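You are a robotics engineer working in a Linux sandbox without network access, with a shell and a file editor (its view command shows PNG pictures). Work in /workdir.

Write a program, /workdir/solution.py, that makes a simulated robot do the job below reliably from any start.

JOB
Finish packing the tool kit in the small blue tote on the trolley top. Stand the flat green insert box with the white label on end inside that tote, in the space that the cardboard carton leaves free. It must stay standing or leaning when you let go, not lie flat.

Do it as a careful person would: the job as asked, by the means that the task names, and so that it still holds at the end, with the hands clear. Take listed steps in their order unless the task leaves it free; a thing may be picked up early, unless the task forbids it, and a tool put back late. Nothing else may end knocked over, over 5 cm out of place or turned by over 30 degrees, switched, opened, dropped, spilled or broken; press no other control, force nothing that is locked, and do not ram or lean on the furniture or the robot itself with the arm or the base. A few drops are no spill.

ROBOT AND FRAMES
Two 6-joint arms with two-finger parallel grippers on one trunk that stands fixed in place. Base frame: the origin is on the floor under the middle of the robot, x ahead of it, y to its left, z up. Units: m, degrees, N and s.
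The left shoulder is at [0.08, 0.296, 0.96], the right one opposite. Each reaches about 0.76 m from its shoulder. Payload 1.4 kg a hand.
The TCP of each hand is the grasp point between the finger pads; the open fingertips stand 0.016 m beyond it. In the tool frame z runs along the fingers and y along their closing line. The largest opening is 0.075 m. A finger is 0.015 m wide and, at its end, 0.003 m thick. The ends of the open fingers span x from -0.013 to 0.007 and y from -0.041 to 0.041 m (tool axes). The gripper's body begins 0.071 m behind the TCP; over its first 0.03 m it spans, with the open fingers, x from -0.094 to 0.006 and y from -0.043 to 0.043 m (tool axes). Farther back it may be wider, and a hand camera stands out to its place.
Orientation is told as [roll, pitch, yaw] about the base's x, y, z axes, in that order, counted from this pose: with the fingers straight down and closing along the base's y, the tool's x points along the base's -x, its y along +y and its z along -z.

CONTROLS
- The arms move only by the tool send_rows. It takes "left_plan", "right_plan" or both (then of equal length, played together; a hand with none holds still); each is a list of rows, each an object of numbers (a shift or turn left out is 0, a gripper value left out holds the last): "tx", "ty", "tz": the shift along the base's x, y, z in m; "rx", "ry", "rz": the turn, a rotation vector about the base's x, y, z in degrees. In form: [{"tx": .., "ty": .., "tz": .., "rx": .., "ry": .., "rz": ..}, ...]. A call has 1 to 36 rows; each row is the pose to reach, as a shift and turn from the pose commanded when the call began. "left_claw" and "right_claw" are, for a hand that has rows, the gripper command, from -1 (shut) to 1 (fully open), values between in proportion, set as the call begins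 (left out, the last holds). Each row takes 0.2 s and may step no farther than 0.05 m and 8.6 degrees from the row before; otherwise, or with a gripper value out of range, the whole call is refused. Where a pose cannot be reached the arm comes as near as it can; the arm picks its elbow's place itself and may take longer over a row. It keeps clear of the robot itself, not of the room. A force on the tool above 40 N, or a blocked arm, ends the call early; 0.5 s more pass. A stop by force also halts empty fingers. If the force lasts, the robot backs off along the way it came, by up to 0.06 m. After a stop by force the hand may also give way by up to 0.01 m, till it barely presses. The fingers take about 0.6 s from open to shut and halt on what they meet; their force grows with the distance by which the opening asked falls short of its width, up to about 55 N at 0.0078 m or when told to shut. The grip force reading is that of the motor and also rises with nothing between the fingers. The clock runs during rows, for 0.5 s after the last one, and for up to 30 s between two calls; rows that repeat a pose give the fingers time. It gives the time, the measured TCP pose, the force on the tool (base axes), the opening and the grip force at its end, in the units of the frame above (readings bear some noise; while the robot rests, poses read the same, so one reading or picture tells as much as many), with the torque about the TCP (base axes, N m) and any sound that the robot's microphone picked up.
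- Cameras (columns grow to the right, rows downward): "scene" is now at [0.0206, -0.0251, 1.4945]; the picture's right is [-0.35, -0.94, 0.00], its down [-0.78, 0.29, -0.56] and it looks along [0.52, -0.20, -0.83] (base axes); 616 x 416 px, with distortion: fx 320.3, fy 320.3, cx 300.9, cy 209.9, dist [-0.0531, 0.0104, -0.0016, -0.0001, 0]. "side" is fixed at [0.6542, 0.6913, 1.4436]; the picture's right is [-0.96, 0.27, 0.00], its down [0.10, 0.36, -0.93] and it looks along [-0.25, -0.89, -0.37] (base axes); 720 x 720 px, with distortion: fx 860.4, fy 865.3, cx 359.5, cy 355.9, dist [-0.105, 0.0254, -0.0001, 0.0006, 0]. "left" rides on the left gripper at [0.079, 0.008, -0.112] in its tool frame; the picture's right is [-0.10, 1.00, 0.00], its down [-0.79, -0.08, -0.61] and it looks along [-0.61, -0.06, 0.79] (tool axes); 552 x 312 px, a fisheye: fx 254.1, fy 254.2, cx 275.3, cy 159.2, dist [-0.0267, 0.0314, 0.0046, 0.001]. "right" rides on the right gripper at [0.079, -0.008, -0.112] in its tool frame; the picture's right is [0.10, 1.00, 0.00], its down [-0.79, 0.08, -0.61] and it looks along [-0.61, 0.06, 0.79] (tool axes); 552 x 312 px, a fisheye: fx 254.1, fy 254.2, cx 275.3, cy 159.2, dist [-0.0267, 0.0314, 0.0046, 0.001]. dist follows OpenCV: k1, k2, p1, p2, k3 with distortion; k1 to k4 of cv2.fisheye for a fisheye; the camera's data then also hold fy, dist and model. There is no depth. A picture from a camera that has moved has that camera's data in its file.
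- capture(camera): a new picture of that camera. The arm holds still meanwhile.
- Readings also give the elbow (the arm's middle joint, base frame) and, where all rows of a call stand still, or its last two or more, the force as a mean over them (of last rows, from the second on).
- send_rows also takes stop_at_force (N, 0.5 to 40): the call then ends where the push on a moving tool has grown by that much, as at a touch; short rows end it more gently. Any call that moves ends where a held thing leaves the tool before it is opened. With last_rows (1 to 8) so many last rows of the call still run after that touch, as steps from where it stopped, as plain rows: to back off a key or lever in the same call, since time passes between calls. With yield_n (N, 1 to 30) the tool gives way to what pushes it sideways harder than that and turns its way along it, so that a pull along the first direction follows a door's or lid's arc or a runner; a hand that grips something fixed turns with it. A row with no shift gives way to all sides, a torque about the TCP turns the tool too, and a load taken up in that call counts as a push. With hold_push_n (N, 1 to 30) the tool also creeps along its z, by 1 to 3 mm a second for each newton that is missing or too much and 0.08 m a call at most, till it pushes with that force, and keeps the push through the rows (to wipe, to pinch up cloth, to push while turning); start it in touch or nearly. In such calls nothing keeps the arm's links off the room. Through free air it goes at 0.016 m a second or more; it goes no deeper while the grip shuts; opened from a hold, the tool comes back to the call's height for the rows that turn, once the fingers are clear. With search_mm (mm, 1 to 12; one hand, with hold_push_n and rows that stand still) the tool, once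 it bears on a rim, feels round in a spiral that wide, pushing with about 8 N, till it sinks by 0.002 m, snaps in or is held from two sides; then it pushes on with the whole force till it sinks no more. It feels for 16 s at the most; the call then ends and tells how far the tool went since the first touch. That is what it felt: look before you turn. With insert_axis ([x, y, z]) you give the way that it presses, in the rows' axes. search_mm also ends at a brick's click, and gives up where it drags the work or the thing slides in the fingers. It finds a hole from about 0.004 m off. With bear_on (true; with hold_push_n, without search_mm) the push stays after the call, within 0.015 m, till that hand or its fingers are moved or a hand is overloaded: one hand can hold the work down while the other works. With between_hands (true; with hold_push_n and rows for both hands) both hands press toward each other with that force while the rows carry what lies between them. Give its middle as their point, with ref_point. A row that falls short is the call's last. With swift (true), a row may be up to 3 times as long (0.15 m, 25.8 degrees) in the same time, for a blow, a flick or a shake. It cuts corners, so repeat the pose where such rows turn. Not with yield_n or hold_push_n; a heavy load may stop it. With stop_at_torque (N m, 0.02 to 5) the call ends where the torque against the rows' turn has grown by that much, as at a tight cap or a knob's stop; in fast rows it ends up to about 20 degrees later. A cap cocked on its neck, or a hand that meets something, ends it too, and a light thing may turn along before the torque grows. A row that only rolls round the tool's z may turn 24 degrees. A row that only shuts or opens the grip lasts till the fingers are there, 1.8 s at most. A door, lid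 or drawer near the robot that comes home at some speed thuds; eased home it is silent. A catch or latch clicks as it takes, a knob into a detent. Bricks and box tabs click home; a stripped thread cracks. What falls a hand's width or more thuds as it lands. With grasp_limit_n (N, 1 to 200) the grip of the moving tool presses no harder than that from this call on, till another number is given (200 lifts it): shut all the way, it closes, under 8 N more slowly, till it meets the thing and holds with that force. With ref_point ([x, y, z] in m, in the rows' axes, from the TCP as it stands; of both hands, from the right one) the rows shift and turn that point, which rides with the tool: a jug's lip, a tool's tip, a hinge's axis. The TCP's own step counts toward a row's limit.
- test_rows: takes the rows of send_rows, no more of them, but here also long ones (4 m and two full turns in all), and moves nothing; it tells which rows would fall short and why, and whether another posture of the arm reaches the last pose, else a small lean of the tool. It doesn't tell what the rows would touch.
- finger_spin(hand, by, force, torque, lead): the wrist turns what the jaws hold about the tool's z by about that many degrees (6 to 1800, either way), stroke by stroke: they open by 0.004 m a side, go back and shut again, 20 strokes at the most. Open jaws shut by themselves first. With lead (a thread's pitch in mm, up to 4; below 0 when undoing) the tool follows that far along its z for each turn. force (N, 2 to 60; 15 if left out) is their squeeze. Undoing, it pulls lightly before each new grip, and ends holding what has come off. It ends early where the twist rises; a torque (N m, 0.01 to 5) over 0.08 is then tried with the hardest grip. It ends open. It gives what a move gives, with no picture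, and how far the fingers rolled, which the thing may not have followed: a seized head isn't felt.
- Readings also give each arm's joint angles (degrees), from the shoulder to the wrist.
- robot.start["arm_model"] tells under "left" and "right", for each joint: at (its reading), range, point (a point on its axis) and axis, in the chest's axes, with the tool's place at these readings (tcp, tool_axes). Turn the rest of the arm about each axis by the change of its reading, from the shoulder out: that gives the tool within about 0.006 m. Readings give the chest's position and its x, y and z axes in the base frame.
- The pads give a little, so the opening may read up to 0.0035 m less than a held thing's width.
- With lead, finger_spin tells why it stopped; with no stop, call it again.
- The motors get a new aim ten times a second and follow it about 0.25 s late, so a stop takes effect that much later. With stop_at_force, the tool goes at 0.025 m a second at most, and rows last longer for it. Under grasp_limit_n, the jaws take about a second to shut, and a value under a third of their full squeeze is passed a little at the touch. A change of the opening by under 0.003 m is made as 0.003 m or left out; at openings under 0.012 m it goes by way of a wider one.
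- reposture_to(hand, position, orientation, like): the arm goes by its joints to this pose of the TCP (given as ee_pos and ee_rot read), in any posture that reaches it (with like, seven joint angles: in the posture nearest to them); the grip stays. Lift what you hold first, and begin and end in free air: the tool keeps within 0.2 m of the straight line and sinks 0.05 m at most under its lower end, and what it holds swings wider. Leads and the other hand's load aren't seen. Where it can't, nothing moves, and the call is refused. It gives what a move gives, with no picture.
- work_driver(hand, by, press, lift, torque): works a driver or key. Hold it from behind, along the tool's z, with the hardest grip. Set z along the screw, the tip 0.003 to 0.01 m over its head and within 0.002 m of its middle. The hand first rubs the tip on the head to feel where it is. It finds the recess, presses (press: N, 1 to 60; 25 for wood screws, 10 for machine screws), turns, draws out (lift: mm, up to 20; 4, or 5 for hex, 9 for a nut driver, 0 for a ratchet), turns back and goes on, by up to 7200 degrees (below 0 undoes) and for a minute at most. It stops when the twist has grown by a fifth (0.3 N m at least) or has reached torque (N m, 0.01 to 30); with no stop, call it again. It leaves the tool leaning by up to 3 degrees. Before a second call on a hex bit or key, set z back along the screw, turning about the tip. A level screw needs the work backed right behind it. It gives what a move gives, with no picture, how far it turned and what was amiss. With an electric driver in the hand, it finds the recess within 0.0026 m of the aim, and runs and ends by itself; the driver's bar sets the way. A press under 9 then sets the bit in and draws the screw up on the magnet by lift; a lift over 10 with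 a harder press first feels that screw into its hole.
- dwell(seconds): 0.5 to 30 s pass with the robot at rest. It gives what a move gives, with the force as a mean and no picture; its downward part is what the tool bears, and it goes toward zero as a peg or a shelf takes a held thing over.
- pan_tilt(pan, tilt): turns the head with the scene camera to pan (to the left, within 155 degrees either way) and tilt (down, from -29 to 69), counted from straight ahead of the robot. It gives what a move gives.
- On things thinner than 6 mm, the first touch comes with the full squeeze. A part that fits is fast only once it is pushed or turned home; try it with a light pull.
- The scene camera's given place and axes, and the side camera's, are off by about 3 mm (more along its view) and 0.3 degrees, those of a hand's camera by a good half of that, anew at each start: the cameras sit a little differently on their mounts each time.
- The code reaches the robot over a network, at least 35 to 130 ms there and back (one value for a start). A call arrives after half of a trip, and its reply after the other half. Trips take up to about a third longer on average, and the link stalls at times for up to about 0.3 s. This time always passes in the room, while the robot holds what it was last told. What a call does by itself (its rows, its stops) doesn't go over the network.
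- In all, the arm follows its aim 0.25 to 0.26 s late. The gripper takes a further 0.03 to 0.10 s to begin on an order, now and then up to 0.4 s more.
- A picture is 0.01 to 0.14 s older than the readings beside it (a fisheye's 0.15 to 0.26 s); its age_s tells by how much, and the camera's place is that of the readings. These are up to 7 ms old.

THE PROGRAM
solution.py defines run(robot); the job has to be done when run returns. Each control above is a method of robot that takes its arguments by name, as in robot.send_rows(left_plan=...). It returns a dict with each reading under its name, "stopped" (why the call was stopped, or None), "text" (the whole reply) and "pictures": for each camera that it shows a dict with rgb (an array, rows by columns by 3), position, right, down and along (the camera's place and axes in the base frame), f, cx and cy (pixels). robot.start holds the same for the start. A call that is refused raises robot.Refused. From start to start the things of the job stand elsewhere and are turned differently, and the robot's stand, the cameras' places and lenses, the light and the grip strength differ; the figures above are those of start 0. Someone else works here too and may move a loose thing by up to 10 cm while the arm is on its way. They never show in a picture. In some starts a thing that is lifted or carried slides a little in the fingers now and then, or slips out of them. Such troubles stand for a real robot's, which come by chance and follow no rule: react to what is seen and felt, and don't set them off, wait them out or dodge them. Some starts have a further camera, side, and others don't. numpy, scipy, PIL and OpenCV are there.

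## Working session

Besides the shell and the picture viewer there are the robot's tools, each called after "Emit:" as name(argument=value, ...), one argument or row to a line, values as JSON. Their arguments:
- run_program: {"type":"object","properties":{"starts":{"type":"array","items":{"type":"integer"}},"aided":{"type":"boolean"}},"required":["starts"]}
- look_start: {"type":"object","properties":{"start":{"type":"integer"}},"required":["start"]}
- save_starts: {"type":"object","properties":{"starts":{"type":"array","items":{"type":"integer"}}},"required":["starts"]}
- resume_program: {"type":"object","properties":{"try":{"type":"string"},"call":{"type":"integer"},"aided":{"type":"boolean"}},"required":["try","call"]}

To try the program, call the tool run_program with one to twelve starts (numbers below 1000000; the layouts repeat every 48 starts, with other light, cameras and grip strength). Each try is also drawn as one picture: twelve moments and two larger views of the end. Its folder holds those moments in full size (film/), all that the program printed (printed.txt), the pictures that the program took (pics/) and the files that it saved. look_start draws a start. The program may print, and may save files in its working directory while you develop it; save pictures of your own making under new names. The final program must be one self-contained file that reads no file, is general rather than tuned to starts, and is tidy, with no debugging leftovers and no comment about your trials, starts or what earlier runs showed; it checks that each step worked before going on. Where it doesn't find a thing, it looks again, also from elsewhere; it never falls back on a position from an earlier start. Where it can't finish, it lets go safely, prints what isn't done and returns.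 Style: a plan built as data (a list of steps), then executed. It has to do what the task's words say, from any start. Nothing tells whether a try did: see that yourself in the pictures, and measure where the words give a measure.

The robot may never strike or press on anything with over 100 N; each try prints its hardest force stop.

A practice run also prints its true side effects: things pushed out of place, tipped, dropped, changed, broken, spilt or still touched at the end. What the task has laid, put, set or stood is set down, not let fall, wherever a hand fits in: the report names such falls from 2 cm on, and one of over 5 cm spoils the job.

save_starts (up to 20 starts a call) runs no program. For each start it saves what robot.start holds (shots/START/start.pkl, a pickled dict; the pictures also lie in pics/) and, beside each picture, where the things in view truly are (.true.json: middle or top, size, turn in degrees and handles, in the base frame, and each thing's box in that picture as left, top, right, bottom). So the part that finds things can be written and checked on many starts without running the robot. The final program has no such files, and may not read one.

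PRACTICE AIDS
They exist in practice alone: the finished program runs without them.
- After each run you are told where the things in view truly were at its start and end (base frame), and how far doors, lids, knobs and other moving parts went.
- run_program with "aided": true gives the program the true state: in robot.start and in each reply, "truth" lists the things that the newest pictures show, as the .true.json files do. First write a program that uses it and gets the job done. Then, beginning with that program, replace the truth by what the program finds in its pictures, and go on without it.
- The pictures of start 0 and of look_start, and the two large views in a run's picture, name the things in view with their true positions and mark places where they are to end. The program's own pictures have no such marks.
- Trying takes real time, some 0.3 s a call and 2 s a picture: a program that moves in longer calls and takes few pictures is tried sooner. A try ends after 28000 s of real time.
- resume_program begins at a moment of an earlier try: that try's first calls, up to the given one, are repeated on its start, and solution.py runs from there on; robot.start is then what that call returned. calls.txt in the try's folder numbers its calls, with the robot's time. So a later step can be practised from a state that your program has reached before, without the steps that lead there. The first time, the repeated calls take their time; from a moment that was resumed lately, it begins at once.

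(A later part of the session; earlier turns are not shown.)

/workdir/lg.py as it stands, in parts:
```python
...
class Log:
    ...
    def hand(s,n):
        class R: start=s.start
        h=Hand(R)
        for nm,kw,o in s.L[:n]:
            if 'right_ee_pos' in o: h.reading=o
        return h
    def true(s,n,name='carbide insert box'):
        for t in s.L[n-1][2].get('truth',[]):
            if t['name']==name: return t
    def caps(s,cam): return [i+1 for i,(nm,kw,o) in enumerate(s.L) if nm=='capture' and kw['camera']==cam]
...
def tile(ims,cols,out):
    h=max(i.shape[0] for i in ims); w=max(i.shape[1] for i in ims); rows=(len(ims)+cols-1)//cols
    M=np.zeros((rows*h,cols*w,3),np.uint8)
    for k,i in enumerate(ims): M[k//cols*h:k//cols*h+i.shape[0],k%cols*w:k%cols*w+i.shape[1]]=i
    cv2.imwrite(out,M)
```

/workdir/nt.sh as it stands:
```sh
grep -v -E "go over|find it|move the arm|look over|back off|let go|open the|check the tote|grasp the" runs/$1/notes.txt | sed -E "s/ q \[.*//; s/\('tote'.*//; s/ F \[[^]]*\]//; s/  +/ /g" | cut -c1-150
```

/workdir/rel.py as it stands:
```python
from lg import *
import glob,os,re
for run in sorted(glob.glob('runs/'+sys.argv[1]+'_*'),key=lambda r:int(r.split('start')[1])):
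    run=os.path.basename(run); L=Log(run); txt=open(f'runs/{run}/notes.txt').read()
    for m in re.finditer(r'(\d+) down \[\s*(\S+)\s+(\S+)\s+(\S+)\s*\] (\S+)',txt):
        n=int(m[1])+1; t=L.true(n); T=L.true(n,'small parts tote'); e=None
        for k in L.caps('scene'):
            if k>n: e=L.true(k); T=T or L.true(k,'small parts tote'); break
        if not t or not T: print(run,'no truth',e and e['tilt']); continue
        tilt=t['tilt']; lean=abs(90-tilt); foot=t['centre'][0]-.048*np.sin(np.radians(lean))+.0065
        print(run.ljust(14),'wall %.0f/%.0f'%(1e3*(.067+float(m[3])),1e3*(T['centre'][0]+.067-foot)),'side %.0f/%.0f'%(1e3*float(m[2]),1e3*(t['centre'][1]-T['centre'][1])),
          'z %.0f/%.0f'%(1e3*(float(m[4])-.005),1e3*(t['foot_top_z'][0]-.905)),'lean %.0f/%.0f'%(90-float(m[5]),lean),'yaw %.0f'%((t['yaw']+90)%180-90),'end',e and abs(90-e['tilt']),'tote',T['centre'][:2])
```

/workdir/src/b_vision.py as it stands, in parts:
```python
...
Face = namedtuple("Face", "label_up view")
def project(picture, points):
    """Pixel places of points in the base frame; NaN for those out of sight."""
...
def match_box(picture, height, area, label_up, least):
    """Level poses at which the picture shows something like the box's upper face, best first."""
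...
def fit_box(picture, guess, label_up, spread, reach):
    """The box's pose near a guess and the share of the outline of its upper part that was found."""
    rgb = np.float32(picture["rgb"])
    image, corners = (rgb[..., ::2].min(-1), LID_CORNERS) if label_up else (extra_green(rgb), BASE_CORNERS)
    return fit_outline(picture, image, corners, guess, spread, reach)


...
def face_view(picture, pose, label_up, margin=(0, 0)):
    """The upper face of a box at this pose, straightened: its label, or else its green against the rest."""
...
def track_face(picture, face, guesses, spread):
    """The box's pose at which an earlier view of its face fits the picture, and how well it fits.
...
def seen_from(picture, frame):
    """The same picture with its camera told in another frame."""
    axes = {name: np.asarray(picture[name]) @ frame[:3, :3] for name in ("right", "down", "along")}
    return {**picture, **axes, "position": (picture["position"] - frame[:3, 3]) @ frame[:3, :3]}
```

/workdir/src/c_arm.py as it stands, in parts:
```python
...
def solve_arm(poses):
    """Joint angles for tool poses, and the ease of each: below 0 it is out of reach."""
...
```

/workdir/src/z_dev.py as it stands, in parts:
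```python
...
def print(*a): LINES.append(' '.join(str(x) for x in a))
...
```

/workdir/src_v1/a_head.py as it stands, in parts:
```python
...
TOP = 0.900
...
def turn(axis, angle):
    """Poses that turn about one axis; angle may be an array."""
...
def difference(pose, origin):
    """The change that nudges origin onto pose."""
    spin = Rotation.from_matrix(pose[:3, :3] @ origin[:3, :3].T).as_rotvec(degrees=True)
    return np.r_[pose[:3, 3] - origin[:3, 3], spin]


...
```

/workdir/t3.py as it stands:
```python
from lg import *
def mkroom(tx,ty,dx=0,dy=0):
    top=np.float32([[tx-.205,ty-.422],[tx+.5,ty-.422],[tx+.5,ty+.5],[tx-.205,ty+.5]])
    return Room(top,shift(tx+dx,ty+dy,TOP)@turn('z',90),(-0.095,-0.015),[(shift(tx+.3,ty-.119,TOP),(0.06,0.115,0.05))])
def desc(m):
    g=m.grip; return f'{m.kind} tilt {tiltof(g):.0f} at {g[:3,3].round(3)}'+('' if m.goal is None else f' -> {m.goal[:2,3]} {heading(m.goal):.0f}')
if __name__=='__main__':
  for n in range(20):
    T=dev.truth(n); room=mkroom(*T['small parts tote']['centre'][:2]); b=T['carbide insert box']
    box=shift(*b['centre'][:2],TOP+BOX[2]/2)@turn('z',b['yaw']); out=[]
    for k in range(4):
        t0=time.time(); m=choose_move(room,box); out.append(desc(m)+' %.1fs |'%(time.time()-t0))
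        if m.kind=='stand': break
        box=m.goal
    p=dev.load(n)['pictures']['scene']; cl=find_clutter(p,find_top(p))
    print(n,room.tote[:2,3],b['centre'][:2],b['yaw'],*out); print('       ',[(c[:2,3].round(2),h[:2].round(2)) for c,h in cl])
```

View /workdir/runs/015_start6/film.png

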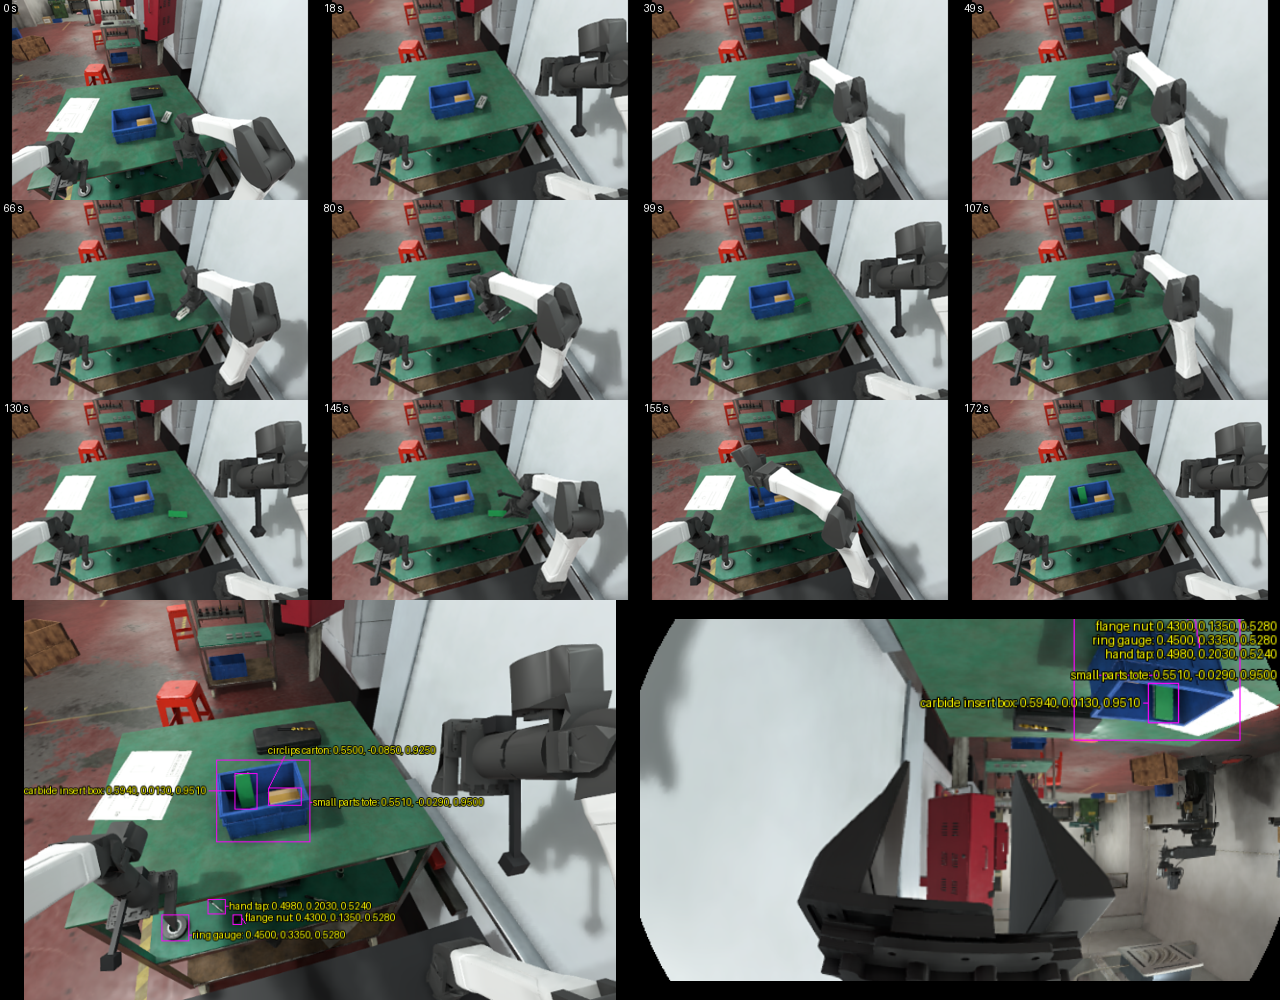

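```bash
cd /workdir && cat > t17.py <<'EOF'
from lg import *
import lg
L=Log('015_start6')
IN_THE_FINGERS = (0.012, 0.002, 0.008, 2, 15, 4)
pic=L.pic(25); t=L.true(23)
guess=next(match_box(pic,TOP,(.33,.53,-.34,-.14),False,.4))
if guess[1,0]>0: guess=guess@turn('z',180)
variants={'extra':lambda c:c[...,1]-np.maximum(c[...,0],.45*c[...,2]),
 'ratio':lambda c:(c[...,1]-np.maximum(c[...,0],.45*c[...,2]))/(c.sum(-1)+20),
 'ratio2':lambda c:np.clip((c[...,1]-np.maximum(1.6*c[...,0],.9*c[...,2]))/(c[...,1]+15),0,1),
 'greenness':greenness}
seen,sh=fit_box(pic,guess,False,(0.02, 0.02, 0.008, 4, 4, 10),10); print(sh)
ims=[]
for name,f in variants.items():
    lg.extra_green=f
    face=Face(False,face_view(pic,seen,False)); s=seen
    for n in (27,31): s,fit=track_face(L.pic(n),face,[s],(0.006, 0.006, 0.006, 1.5, 1.5, 3))
    held=np.linalg.inv(L.hand(31).pose)@s; h0=held
    row=[face.view]
    for n in (35,37,40,42,45):
        near=seen_from(L.pic(n),L.hand(n).pose)
        held,fit=track_face(near,face,turn("y",(0,-15,15,-30,30))@held,IN_THE_FINGERS)
        row.append(face_view(near,held,False))
        print(name,n,'%.2f'%fit,difference(held,h0)*(1e3,1e3,1e3,1,1,1))
    ims+=[cv2.cvtColor(np.uint8(np.clip(np.nan_to_num(v)/np.nanmax(row[0]),0,1)*255),cv2.COLOR_GRAY2BGR) for v in row]
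lg.extra_green=variants['extra']
held=h0
for n in (35,37,40,42,45):
    near=seen_from(L.pic(n),L.hand(n).pose)
    held,fit=fit_box(near,held,False,IN_THE_FINGERS,10); print('outline',n,'%.2f'%fit,difference(held,h0)*(1e3,1e3,1e3,1,1,1))
tile([cv2.resize(i,None,fx=1.5,fy=1.5) for i in ims],12,'/tmp/a.png')
tile([L.pic(n)['rgb'][...,::-1] for n in (35,40)],2,'/tmp/b.png')
EOF
python t17.py
```

```text
1.0
extra 35 0.94 [ 0.9154  1.8958 -0.5673 -0.0426  2.076  -1.9422]
extra 37 0.78 [ 0.8397  2.1062 -0.9213 -0.2079 -1.4505 -1.8443]
extra 40 0.75 [ 4.478   1.9101 -0.9215 -0.5487 -1.2947 -1.8722]
extra 42 0.85 [ 3.8985  1.8094 -2.6531 -0.8534 -3.9495 -2.0774]
extra 45 0.21 [  6.0086   4.2425  19.9182  -0.0584 -35.8181  -1.1531]
ratio 35 0.90 [ 1.2937  1.7705 -0.113   0.2336  1.0295 -1.5652]
ratio 37 0.87 [-1.3152  2.0712  3.1583  0.6741  2.8364 -2.1769]
ratio 40 0.85 [ 0.8603  1.9317  2.9789  0.4833  0.8493 -2.0501]
ratio 42 0.85 [ 2.4299  1.664  -0.1337  0.7234 -1.6264 -1.4526]
ratio 45 0.29 [  5.4311   4.8967  18.4635   1.3117 -35.0508   0.7161]
ratio2 35 0.95 [ 0.6178  1.8909  0.1983  0.0606  3.6207 -1.7174]
ratio2 37 0.88 [-2.3974  2.2536  6.4067  0.1476  1.4396 -1.959 ]
ratio2 40 0.82 [ 0.0876  2.1205  6.9621  0.6127  0.311  -1.9907]
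ratio2 42 0.87 [ 0.4471  1.842   3.6416  0.8454 -0.8876 -1.4494]
ratio2 45 0.50 [13.5328  1.6705  3.6416  0.8448 -0.8881 -1.5242]
greenness 35 0.98 [ 0.0301  1.8912  0.699   0.5425  3.6653 -1.7893]
greenness 37 0.83 [19.8552  1.5787 15.1388  0.4327  2.9722 -2.7454]
greenness 40 0.70 [ 2.7699  2.2386  8.5505  0.5935 -2.8922 -2.4283]
greenness 42 0.75 [ 0.9138  2.0359  0.2678  1.2524  4.7947 -2.0602]
greenness 45 0.50 [ 9.678   2.2124  0.2678  1.1288  9.9319 -1.3719]
outline 35 0.96 [ 1.7797  1.6432 -2.5143 -0.346   3.6013 -1.9325]
outline 37 0.85 [ 1.7295  1.8406 -2.3779 -0.1931 -0.3584 -1.8073]
outline 40 0.95 [ 2.4645  1.8239 -2.4388 -0.3229  2.1968 -1.8289]
outline 42 0.92 [ 0.0875  1.7901 -2.361  -0.6738  6.109  -2.1726]
outline 45 0.08 [ 5.4313  4.6236  2.4487 -1.0274  6.9623  3.2141]
```

View /tmp/a.png

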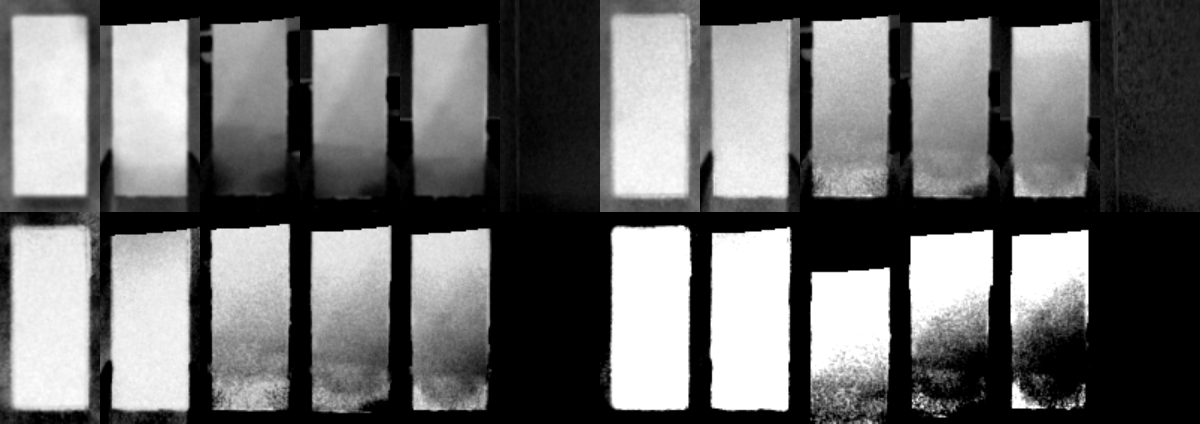

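Emit:
run_program(
  starts=[48,49,50,51,52,53,54,55,56,57,58,59],
  aided=true,
)

```text
start 48: the program ran to its end; ended at 82 s after 60 calls; force stops 0; side effects: none; picture: runs/016_start48/film.png
truly, at the start (base frame, m): carbide insert box middle [0.477, -0.297, 0.906], turned 14.0 degrees; small parts tote middle [0.55, -0.031, 0.95], turned -90.0 degrees; circlips carton middle [0.55, -0.086, 0.925], turned -90.0 degrees; hand tap middle [0.429, -0.148, 0.526], turned 60.0 degrees; flange nut middle [0.43, 0.135, 0.528], turned -90.0 degrees; steel bush middle [0.5, -0.255, 0.54], turned -90.0 degrees; ring gauge middle [0.45, 0.335, 0.528], turned -90.0 degrees; hand tap middle [0.498, 0.203, 0.524], turned 40.0 degrees
truly, at the end (base frame, m): carbide insert box middle [0.595, 0.014, 0.953], turned 180.0 degrees; small parts tote middle [0.55, -0.031, 0.95], turned -90.0 degrees; flange nut middle [0.43, 0.135, 0.528], turned -90.0 degrees; ring gauge middle [0.45, 0.335, 0.528], turned -90.0 degrees; hand tap middle [0.498, 0.203, 0.524], turned 40.0 degrees; circlips carton middle [0.55, -0.086, 0.925], turned -90.0 degrees
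carry stand The job is done

start 49: the program ran to its end; ended at 79 s after 54 calls; force stops 0; side effects: none; picture: runs/016_start49/film.png
truly, at the start (base frame, m): carbide insert box middle [0.607, -0.263, 0.906], turned 176.0 degrees; small parts tote middle [0.5, -0.081, 0.95], turned -90.0 degrees; drawing middle [0.712, 0.26, 0.9], its own corners [[0.542, 0.197, 0.9], [0.829, 0.121, 0.901], [0.882, 0.324, 0.9], [0.595, 0.4, 0.899]], 100% lying open; circlips carton middle [0.5, -0.136, 0.925], turned -90.0 degrees
truly, at the end (base frame, m): carbide insert box middle [0.546, -0.039, 0.953], turned 0.0 degrees; small parts tote middle [0.5, -0.081, 0.95], turned -90.0 degrees; circlips carton middle [0.5, -0.136, 0.925], turned -90.0 degrees; drawing middle [0.712, 0.26, 0.9], its own corners [[0.542, 0.197, 0.9], [0.829, 0.121, 0.901], [0.882, 0.324, 0.9], [0.595, 0.4, 0.899]], 100% lying open
carry stand The job is done

start 50: the program ran to its end; ended at 143 s after 103 calls; force stops 0; side effects: none; picture: runs/016_start50/film.png
truly, at the start (base frame, m): carbide insert box middle [0.585, -0.386, 0.906], turned 178.0 degrees; small parts tote middle [0.6, -0.031, 0.95], turned -90.0 degrees; circlips carton middle [0.6, -0.086, 0.925], turned -90.0 degrees; ring gauge middle [0.5, 0.335, 0.528], turned -90.0 degrees; steel bush middle [0.55, -0.255, 0.54], turned -90.0 degrees; hand tap middle [0.479, -0.148, 0.526], turned 60.0 degrees; flange nut middle [0.48, 0.135, 0.528], turned -90.0 degrees; hand tap middle [0.548, 0.203, 0.524], turned 40.0 degrees
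truly, at the end (base frame, m): carbide insert box middle [0.588, 0.015, 0.911], turned -179.0 degrees; small parts tote middle [0.6, -0.031, 0.95], turned -90.0 degrees; circlips carton middle [0.6, -0.086, 0.925], turned -90.0 degrees; twist drill middle [0.906, -0.185, 0.94], turned -104.0 degrees; gauge case middle [0.9, -0.15, 0.917], turned -90.0 degrees; ring gauge middle [0.5, 0.335, 0.528], turned -90.0 degrees; flange nut middle [0.48, 0.135, 0.528], turned -90.0 degrees; hand tap middle [0.548, 0.203, 0.524], turned 40.0 degrees
carry SLIP !carry_the_box_to carry !close_in_on_it:_ carry stand The job is done

start 51: the program ran to its end; ended at 80 s after 60 calls; force stops 0; side effects: none; picture: runs/016_start51/film.png
truly, at the start (base frame, m): carbide insert box middle [0.488, -0.259, 0.906], turned 130.0 degrees; small parts tote middle [0.5, -0.031, 0.95], turned -90.0 degrees; circlips carton middle [0.5, -0.086, 0.925], turned -90.0 degrees; twist drill middle [0.806, -0.185, 0.94], turned -104.0 degrees; gauge case middle [0.8, -0.15, 0.917], turned -90.0 degrees
truly, at the end (base frame, m): carbide insert box middle [0.547, 0.012, 0.953], turned 0.0 degrees; small parts tote middle [0.5, -0.031, 0.95], turned -90.0 degrees; circlips carton middle [0.5, -0.086, 0.925], turned -90.0 degrees
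carry stand The job is done

start 52: the program ran to its end; ended at 100 s after 88 calls; force stops 0; side effects: none; picture: runs/016_start52/film.png
truly, at the start (base frame, m): carbide insert box middle [0.48, -0.365, 0.906], turned 34.0 degrees; small parts tote middle [0.5, -0.081, 0.95], turned -90.0 degrees; drawing middle [0.712, 0.26, 0.9], its own corners [[0.542, 0.197, 0.9], [0.829, 0.121, 0.901], [0.882, 0.324, 0.9], [0.595, 0.4, 0.899]], 100% lying open; circlips carton middle [0.5, -0.136, 0.925], turned -90.0 degrees
truly, at the end (base frame, m): carbide insert box middle [0.547, -0.041, 0.953], turned -179.0 degrees; small parts tote middle [0.5, -0.081, 0.95], turned -90.0 degrees; circlips carton middle [0.5, -0.136, 0.925], turned -90.0 degrees; drawing middle [0.712, 0.26, 0.9], its own corners [[0.542, 0.197, 0.9], [0.829, 0.121, 0.901], [0.882, 0.324, 0.9], [0.595, 0.4, 0.899]], 100% lying open
carry stand The job is done

start 53: the program ran to its end; ended at 72 s after 51 calls; force stops 0; side effects: none; picture: runs/016_start53/film.png
truly, at the start (base frame, m): carbide insert box middle [0.626, -0.259, 0.906], turned -104.0 degrees; small parts tote middle [0.55, -0.031, 0.95], turned -90.0 degrees; circlips carton middle [0.55, -0.086, 0.925], turned -90.0 degrees; hand tap middle [0.429, -0.148, 0.526], turned 60.0 degrees; ring gauge middle [0.45, 0.335, 0.528], turned -90.0 degrees; flange nut middle [0.43, 0.135, 0.528], turned -90.0 degrees; steel bush middle [0.5, -0.255, 0.54], turned -90.0 degrees; hand tap middle [0.498, 0.203, 0.524], turned 40.0 degrees
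truly, at the end (base frame, m): carbide insert box middle [0.596, 0.016, 0.953], turned 1.0 degrees; small parts tote middle [0.55, -0.031, 0.95], turned -90.0 degrees; ring gauge middle [0.45, 0.335, 0.528], turned -90.0 degrees; flange nut middle [0.43, 0.135, 0.528], turned -90.0 degrees; hand tap middle [0.498, 0.203, 0.524], turned 40.0 degrees; circlips carton middle [0.55, -0.086, 0.925], turned -90.0 degrees
carry stand The job is done

start 54: the program ran to its end; ended at 100 s after 71 calls; force stops 0; side effects: none; picture: runs/016_start54/film.png
truly, at the start (base frame, m): carbide insert box middle [0.593, -0.221, 0.906], turned 143.0 degrees; small parts tote middle [0.55, -0.031, 0.95], turned -90.0 degrees; circlips carton middle [0.55, -0.086, 0.925], turned -90.0 degrees; hand tap middle [0.429, -0.148, 0.526], turned 60.0 degrees; flange nut middle [0.43, 0.135, 0.528], turned -90.0 degrees; ring gauge middle [0.45, 0.335, 0.528], turned -90.0 degrees; steel bush middle [0.5, -0.255, 0.54], turned -90.0 degrees; hand tap middle [0.498, 0.203, 0.524], turned 40.0 degrees
truly, at the end (base frame, m): carbide insert box middle [0.598, 0.011, 0.953], turned 0.0 degrees; small parts tote middle [0.55, -0.031, 0.95], turned -90.0 degrees; flange nut middle [0.43, 0.135, 0.528], turned -90.0 degrees; ring gauge middle [0.45, 0.335, 0.528], turned -90.0 degrees; circlips carton middle [0.55, -0.086, 0.925], turned -90.0 degrees; hand tap middle [0.498, 0.203, 0.524], turned 40.0 degrees
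carry SLIP !carry_the_box_to carry stand The job is done

start 55: the program ran to its end; ended at 78 s after 53 calls; force stops 0; side effects: none; picture: runs/016_start55/film.png
truly, at the start (base frame, m): carbide insert box middle [0.482, -0.243, 0.906], turned 155.0 degrees; small parts tote middle [0.6, -0.081, 0.95], turned -90.0 degrees; circlips carton middle [0.6, -0.136, 0.925], turned -90.0 degrees; ring gauge middle [0.5, 0.285, 0.528], turned -90.0 degrees; hand tap middle [0.479, -0.198, 0.526], turned 60.0 degrees; steel bush middle [0.55, -0.305, 0.54], turned -90.0 degrees
truly, at the end (base frame, m): carbide insert box middle [0.648, -0.041, 0.953], turned 1.0 degrees; small parts tote middle [0.6, -0.081, 0.95], turned -90.0 degrees; ring gauge middle [0.5, 0.285, 0.528], turned -90.0 degrees
carry stand The job is done

start 56: the program ran to its end; ended at 88 s after 56 calls; force stops 0; side effects: none; picture: runs/016_start56/film.png
truly, at the start (base frame, m): carbide insert box middle [0.666, -0.35, 0.906], turned 37.0 degrees; small parts tote middle [0.55, -0.081, 0.95], turned -90.0 degrees; circlips carton middle [0.55, -0.136, 0.925], turned -90.0 degrees; hand tap middle [0.429, -0.198, 0.526], turned 60.0 degrees; ring gauge middle [0.45, 0.285, 0.528], turned -90.0 degrees; steel bush middle [0.5, -0.305, 0.54], turned -90.0 degrees; flange nut middle [0.43, 0.085, 0.528], turned -90.0 degrees; hand tap middle [0.498, 0.153, 0.524], turned 40.0 degrees
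truly, at the end (base frame, m): carbide insert box middle [0.597, -0.035, 0.953], turned 180.0 degrees; small parts tote middle [0.55, -0.081, 0.95], turned -90.0 degrees; ring gauge middle [0.45, 0.285, 0.528], turned -90.0 degrees; flange nut middle [0.43, 0.085, 0.528], turned -90.0 degrees; hand tap middle [0.498, 0.153, 0.524], turned 40.0 degrees; circlips carton middle [0.55, -0.136, 0.925], turned -90.0 degrees
carry stand The job is done

start 57: the program ran to its end; ended at 94 s after 74 calls; force stops 0; side effects: none; picture: runs/016_start57/film.png
truly, at the start (base frame, m): carbide insert box middle [0.6, -0.366, 0.906], turned 48.0 degrees; small parts tote middle [0.55, -0.031, 0.95], turned -90.0 degrees; circlips carton middle [0.55, -0.086, 0.925], turned -90.0 degrees; ring gauge middle [0.45, 0.335, 0.528], turned -90.0 degrees; hand tap middle [0.429, -0.148, 0.526], turned 60.0 degrees; steel bush middle [0.5, -0.255, 0.54], turned -90.0 degrees; flange nut middle [0.43, 0.135, 0.528], turned -90.0 degrees; hand tap middle [0.498, 0.203, 0.524], turned 40.0 degrees
truly, at the end (base frame, m): carbide insert box middle [0.597, 0.02, 0.953], turned -178.0 degrees; small parts tote middle [0.55, -0.031, 0.95], turned -90.0 degrees; ring gauge middle [0.45, 0.335, 0.528], turned -90.0 degrees; flange nut middle [0.43, 0.135, 0.528], turned -90.0 degrees; hand tap middle [0.498, 0.203, 0.524], turned 40.0 degrees; circlips carton middle [0.55, -0.086, 0.925], turned -90.0 degrees
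carry stand The job is done

start 58: the program ran to its end; ended at 98 s after 72 calls; force stops 0; side effects: none; picture: runs/016_start58/film.png
truly, at the start (base frame, m): carbide insert box middle [0.46, -0.315, 0.906], turned -62.0 degrees; small parts tote middle [0.55, -0.081, 0.95], turned -90.0 degrees; circlips carton middle [0.55, -0.136, 0.925], turned -90.0 degrees; hand tap middle [0.429, -0.198, 0.526], turned 60.0 degrees; ring gauge middle [0.45, 0.285, 0.528], turned -90.0 degrees; steel bush middle [0.5, -0.305, 0.54], turned -90.0 degrees; flange nut middle [0.43, 0.085, 0.528], turned -90.0 degrees; hand tap middle [0.498, 0.153, 0.524], turned 40.0 degrees
truly, at the end (base frame, m): carbide insert box middle [0.596, -0.037, 0.953], turned -179.0 degrees; small parts tote middle [0.55, -0.081, 0.95], turned -90.0 degrees; ring gauge middle [0.45, 0.285, 0.528], turned -90.0 degrees; flange nut middle [0.43, 0.085, 0.528], turned -90.0 degrees; hand tap middle [0.498, 0.153, 0.524], turned 40.0 degrees; circlips carton middle [0.55, -0.136, 0.925], turned -90.0 degrees
stand !close_in_on_it:_ carry stand The job is done

start 59: the program ran to its end; ended at 146 s after 103 calls; force stops 0; side effects: none; picture: runs/016_start59/film.png
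truly, at the start (base frame, m): carbide insert box middle [0.528, -0.18, 0.906], turned -178.0 degrees; small parts tote middle [0.5, -0.031, 0.95], turned -90.0 degrees; circlips carton middle [0.5, -0.086, 0.925], turned -90.0 degrees; twist drill middle [0.806, -0.185, 0.94], turned -104.0 degrees; gauge case middle [0.8, -0.15, 0.917], turned -90.0 degrees
truly, at the end (base frame, m): carbide insert box middle [0.544, 0.018, 0.952], turned 0.0 degrees; small parts tote middle [0.5, -0.031, 0.95], turned -90.0 degrees; circlips carton middle [0.5, -0.086, 0.925], turned -90.0 degrees
drag !close_in_on_it:_ carry stand SLIP !lift_it:_stopped stand !check_the_grip:_ stand The job is done
```

```bash
cd /workdir && sh nt.sh 016_start50 | tail -32; python rel.py 016
```

```text
 69 miss 0.974 [-0.0001 0.0009 0.0027] [-0.004 0.0001 -0.0064 -0.5997 0.0277 -2.3928]
 75 miss 0.973 [-0.0003 0.0007 0.0021] [-0.0041 0.0001 -0.0065 -0.4824 0.1526 -2.4123]
75 bring the fingers round it: t 96.7 [0.458, -0.3331, 0.914] [0.3, 13.7, 105.0] w 0.0624 1.5
79 lift it: t 103.2 [0.4542, -0.3333, 0.9273] [2.6, 13.3, 105.5] w 0.0396 20.0
 [80 right] ('box', [0.464, -0.366, 0.919], 106.0, 1, [0.911, 0.926]) 
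 80 held 0.968 [-0. -0.001 -0.002 0.4579 1.7066 0.1678] [0.0335 0.001 0.0133] 0.981
80 check the grip: t 103.2 [0.4542, -0.3333, 0.9273] [2.6, 13.3, 105.5] w 0.0396 20.0
 80 stand 270.0 0.007 [ 0.04 -0.033] 74.5
 [82 right] ('box', [0.614, 0.005, 1.086], 163.0, 95, [1.037, 1.135]) 
 82 held 0.962 [ 0.0023 0.001 0.0044 -0.2487 -2.8845 0.0673] [0.0375 0.0001 0.0153] 0.941
82 tip it upright over the tote: t 110.4 [0.6087, 0.0033, 1.1168] [-2.4, -75.5, 1.8] w 0.0396 20.2
 83 check tote 0.547 [ 0.0002 0.001 -0. -0.0006 0. 0.1484] (np.float64(-0.091), np.float64(-0.016999999999999932))
 83 stand 270.0 0.009 [ 0.025 -0.036] 74.5
 [85 right] ('box', [0.621, 0.002, 1.04], 37.0, 89, [0.992, 1.089]) 
 85 held 0.95 [ 0.0004 -0.0002 0.0002 0.0107 1.0483 -0.1646] [0.0377 0.0001 0.0161] 0.939
 85 tote 0.862 [-0.0001 -0.0013 -0.006 0.8806 2.5041 -0.6695]
85 dip its foot into the tote: t 112.5 [0.6203, -0.0027, 1.0728] [0.1, -69.6, 0.2] w 0.0396 19.8
 85 stand 270.0 0.008 [ 0.02 -0.036] 74.5
 [87 right] ('box', [0.627, -0.009, 1.0], 4.0, 83, [0.951, 1.048]) 
 87 held 0.928 [ 0.0011 0.0001 -0.0012 0.7711 4.0141 -0.0018] [ 0.0374 -0.0003 0.0173] 0.724
 87 tote 0.875 [ 0.0016 -0.0007 -0.0007 -0.0764 0.102 -0.474 ]
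87 lower it further: t 114.5 [0.6291, -0.0137, 1.0332] [0.9, -64.1, -1.7] w 0.0396 20.2
 87 stand 270.0 0.008 [ 0.045 -0.036] 74.5
 90 down [ 0.0472 -0.0447 0.0075] 76.007
 [91 right] ('box', [0.652, 0.013, 0.954], -15.0, 83, [0.905, 1.003]) 
91 set its foot on the floor: t 118.4 [0.6528, 0.0086, 0.9879] [6.1, -63.9, -6.1] w 0.0396 20.5
92 let it lean on the wall: t 120.2 [0.6525, 0.0093, 0.9874] [6.0, -63.9, -6.0] w 0.0537 0.1
94 draw the hand out: t 123.6 [0.6068, 0.0064, 1.0757] [4.9, -63.1, -4.8] w 0.0537 0.0
 [97 scene] ('box', [0.588, 0.015, 0.911], -179.0, 180, [0.905, 0.918]) 
 103 lookout 0.757 [-0.0074 0.0075 -0.0039 -0.0331 3.0161 -0.9716]
103 find the box and a move for it: t 142.5 [0.6298, -0.2181, 1.1339] [-69.3, 3.5, 124.2] w 0.0747 0.1
The job is done.
016_start48    wall 30/29 side 46/45 z -1/0 lean 14/13 yaw -1 end 18 tote [0.55, -0.031]
016_start49    wall 30/29 side 41/41 z -0/1 lean 15/16 yaw -2 end 17 tote [0.5, -0.081]
016_start50    wall 22/14 side 47/44 z 2/0 lean 14/7 yaw -15 end 90 tote [0.6, -0.031]
016_start51    wall 28/27 side 42/42 z 0/0 lean 15/14 yaw -1 end 16 tote [0.5, -0.031]
016_start52    wall 29/26 side 42/40 z -2/0 lean 15/14 yaw -1 end 15 tote [0.5, -0.081]
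016_start53    wall 29/27 side 47/46 z -1/0 lean 15/14 yaw -3 end 16 tote [0.55, -0.031]
016_start54    wall 26/24 side 42/42 z 0/0 lean 15/10 yaw 2 end 14 tote [0.55, -0.031]
016_start55    wall 27/23 side 41/40 z 1/0 lean 15/13 yaw 0 end 13 tote [0.6, -0.081]
016_start56    wall 29/28 side 46/44 z 1/0 lean 15/13 yaw -2 end 16 tote [0.55, -0.081]
016_start57    wall 29/25 side 47/50 z -2/0 lean 15/12 yaw -2 end 14 tote [0.55, -0.031]
016_start58    wall 29/27 side 46/43 z 1/0 lean 15/12 yaw -1 end 16 tote [0.55, -0.081]
016_start59    wall 29/33 side 53/49 z 1/0 lean 15/16 yaw -1 end 19 tote [0.5, -0.031]
```

```bash
cd /workdir && python - <<'EOF'
from lg import *
L=Log('016_start50')
r=L.caps('right')[-4:]; s=L.caps('scene')[-2:]; print(r,s)
ims=[L.pic(n)['rgb'][...,::-1] for n in r]
for n in s:
    pic=L.pic(n); c=project(pic,np.array([.6,-.03,.95])).astype(int)
    ims.append(cv2.resize(pic['rgb'][c[1]-52:c[1]+52,c[0]-92:c[0]+92,::-1],None,fx=3,fy=3,interpolation=cv2.INTER_CUBIC))
tile(ims,2,'/tmp/a.png')
EOF
```

```text
[85, 87, 91, 103] [99, 101]
```

View /tmp/a.png

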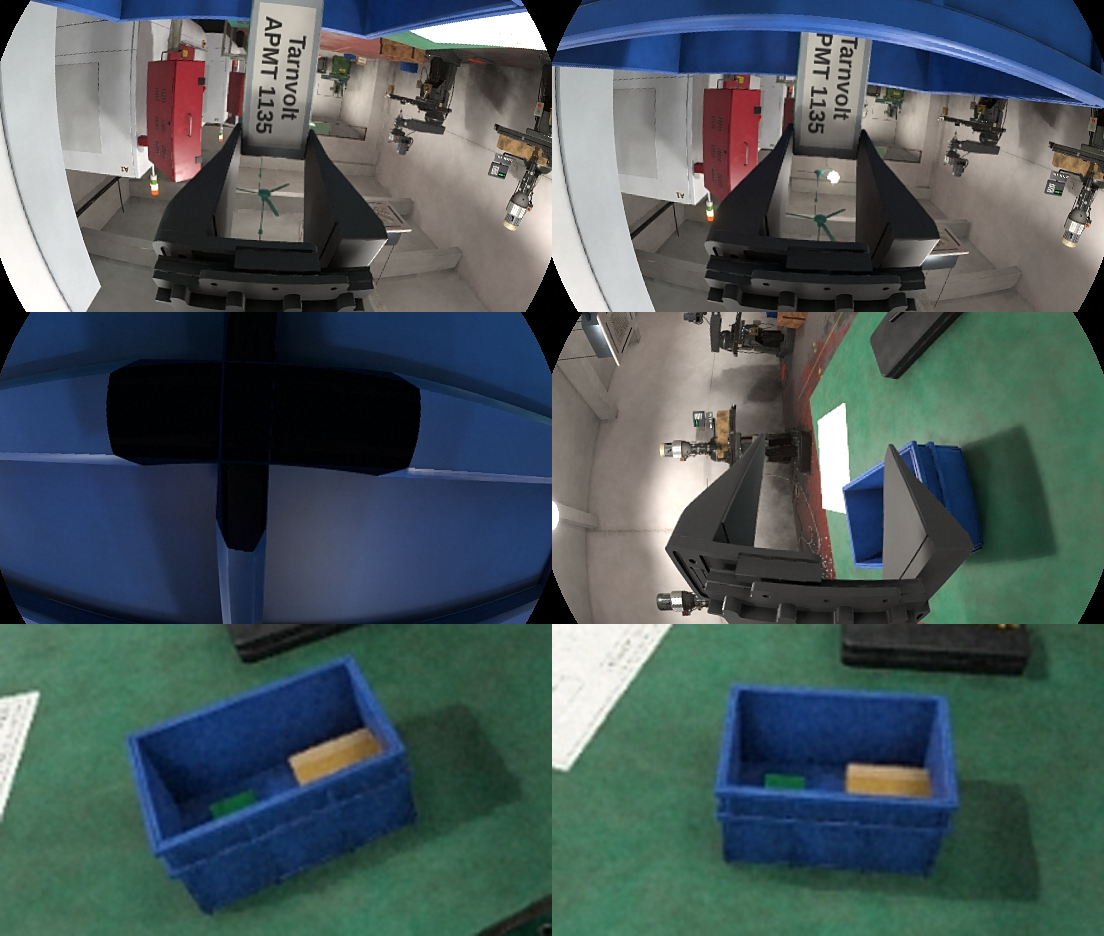

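```bash
cd /workdir && python - <<'EOF'
from lg import *
L=Log('016_start50')
for n in range(84,95):
    nm,kw,o=L.L[n-1]
    if nm!='send_rows': continue
    r=kw['right_plan'][-1]; cmd=np.array([r[k] for k in ('tx','ty','tz','rx','ry','rz')])
    got=difference(L.hand(n).pose,L.hand(n-1).pose)
    print(n,len(kw['right_plan']),'cmd',cmd*(1e3,1e3,1e3,1,1,1),'got',got*(1e3,1e3,1e3,1,1,1),'F',o['right_ft_force'],'ease %.3f'%solve_arm(L.hand(n).pose)[1],L.hand(n).joints)
print(L.L[88][2]['text'][:700])
EOF
cat t10.py; cat t14.py
```

```text
84 5 cmd [ 13.5271  -9.9105 -45.2921   0.4659   6.3695   0.6055] got [ 11.6     -6.     -44.       0.6469   5.9109   0.7874] F [3.1, 2.5, 0.5] ease 0.026 [ 35.2  42.7  50.   21.7 122.4  13.7]
86 5 cmd [  8.9335 -12.5649 -37.581    0.8646   5.4164  -0.862 ] got [  8.8    -11.     -39.6      0.3866   5.4954  -1.1627] F [-13.7, -7.9, -6.8] ease 0.022 [ 33.3  46.6  47.7  26.  120.2  16.8]
88 5 cmd [ 17.2775  22.634  -39.3976   0.8364   1.5868   0.4911] got [ 18.7     20.5    -38.6      1.1674   1.8495   0.4416] F [-6.9, -4.7, -2.6] ease 0.009 [ 33.5  57.5  35.1  29.6 119.   18.7]
89 3 cmd [  0.       0.     -10.8865   0.       0.       0.    ] got [ 3.1     1.     -6.5     0.668  -0.9508 -0.0788] F [5.1, 3.9, 2.6] ease 0.013 [ 33.4  56.6  39.2  25.2 119.   18.7]
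90 1 cmd [ 0.      0.     -4.5429  0.      0.      0.    ] got [ 1.9     0.8    -0.2     0.4563 -0.8476 -0.126 ] F [6.1, 4.2, 3.5] ease 0.014 [ 33.4  56.2  40.8  23.1 119.1  18.7]
92 4 cmd [0. 0. 0. 0. 0. 0.] got [-0.3     0.7    -0.5    -0.0437  0.0046  0.0102] F [4.1, 2.3, 1.6] ease 0.014 [ 33.5  56.2  40.7  23.1 119.1  18.7]
93 4 cmd [-26.9743  -0.318   13.1259   0.       0.       0.    ] got [-28.3     -3.1     -4.3     -1.3017   2.0076   0.1495] F [11.1, 8.7, 1.8] ease 0.030 [ 34.8  49.   53.3  20.5 120.1  19.4]
94 6 cmd [-17.6648  -0.0526  79.3782   0.       0.       0.    ] got [-17.4      0.2     92.6      0.891   -1.1631   0.0637] F [-1.2, -1.8, -0.6] ease 0.006 [ 35.9  49.5  31.5  40.7 121.   20.1]
t: 117.6
left_ee_pos: [0.3062, 0.303, 0.8841]
left_ee_rot: [0.4, -0.2, 0.1]
left_ft_force: [-0.3, -0.9, -0.7]
left_ft_torque: [0.02, 0.01, -0.01]
left_gripper_width: 0.075
left_grasp_force: 0.2
left_joint angles: [-0.3, 7.9, 0.0, 118.4, 53.5, 90.4, -0.3]
left_elbow: [0.1159, 0.2999, 1.2208]
right_ee_pos: [0.6509, 0.0078, 0.9881]
right_ee_rot: [4.9, -63.1, -4.9]
right_ft_force: [5.1, 3.9, 2.6]
right_ft_torque: [-0.1, 0.14, 0.02]
right_gripper_width: 0.0396
right_grasp_force: 20.5
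right_joint angles: [33.4, 56.6, 0.0, 39.2, 25.2, 119.0, 18.7]
right_elbow: [0.2609, -0.168, 1.105]
right joints allow a turn about the tool's z of: [100.0, -140.0]
chest position: [0.0, -0.0002, 0.96]
chest axes: [[
from lg import *
import re
S=(0.02,0.02,0.008,4,4,10); AG=(0.006,0.006,0.006,1.5,1.5,3); IF=(0.012,0.002,0.008,2,15,2)
for run in sys.argv[1:]:
    L=Log(run); print(run)
    for line in open(f'runs/{run}/notes.txt'):
        m=re.match(r'\s+(\d+) (sight|miss|held) (\S+)',line)
        if not m: continue
        n,kind,old=int(m[1]),m[2],m[3]
        if kind=='held' and n==last: continue
        last=n; p=L.pic(n); h=L.hand(n); t0=time.time()
        if kind=='sight':
            t=L.true(n)
            if t is None: continue
            b=shift(*t['centre'])@turn('z',t['yaw']); x,y,z=b[:3,3]
            gs=[b]+list(match_box(p,TOP,(x-.12,x+.12,y-.12,y+.12),True))
            seen,sh=max((fit_box(p,g,True,S,10) for g in gs),key=lambda f:f[1])
            face=Face(True,face_view(p,seen,True)); print(n,'sight %.2f'%sh,end=' | ')
        elif kind=='miss':
            seen,k=track_face(p,face,[seen],AG); g=np.linalg.inv(seen)@h.pose; print('%s>%.2f'%(old,k),end=' ')
        else:
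            held,k=track_face(seen_from(p,h.pose),face,turn('y',np.array([0,-15,15,-30,30]))@np.linalg.inv(g),IF)
            print('\n    ',n,'held %s>%.2f'%(old,k),(difference(held,np.linalg.inv(g))*([1e3]*3+[1]*3)).round(1),h.opening,'%.1fs'%(time.time()-t0),end='')
            if k>0.6: g=np.linalg.inv(held)
        if kind=='held': print(end=' ')
    print()
from t3 import *
for tx in (.5,.55,.6):
  for ty in (-.031,-.081):
    room=mkroom(tx+.005,ty); out=[]
    for tilt in range(4,29,3):
        s=choose_stand(room,grip_on_box(0,END_GRIP,tilt),least=-1)
        if s is None: out.append('None'); continue
        f=np.linalg.inv(room.tote)@s.final; ft=(f@FOOT)[:2,3]
        out.append('%d:%.0f(%.0f %.0f %.0f)'%(tilt,1e3*s.leeway,1e3*ft[0],1e3*(.067+ft[1]),90-np.degrees(np.arccos(f[2,2]))))
    print(tx,ty,*out,[round(tiltof(g)) for g in upright_grips(room) if g[0,3]>0])
```

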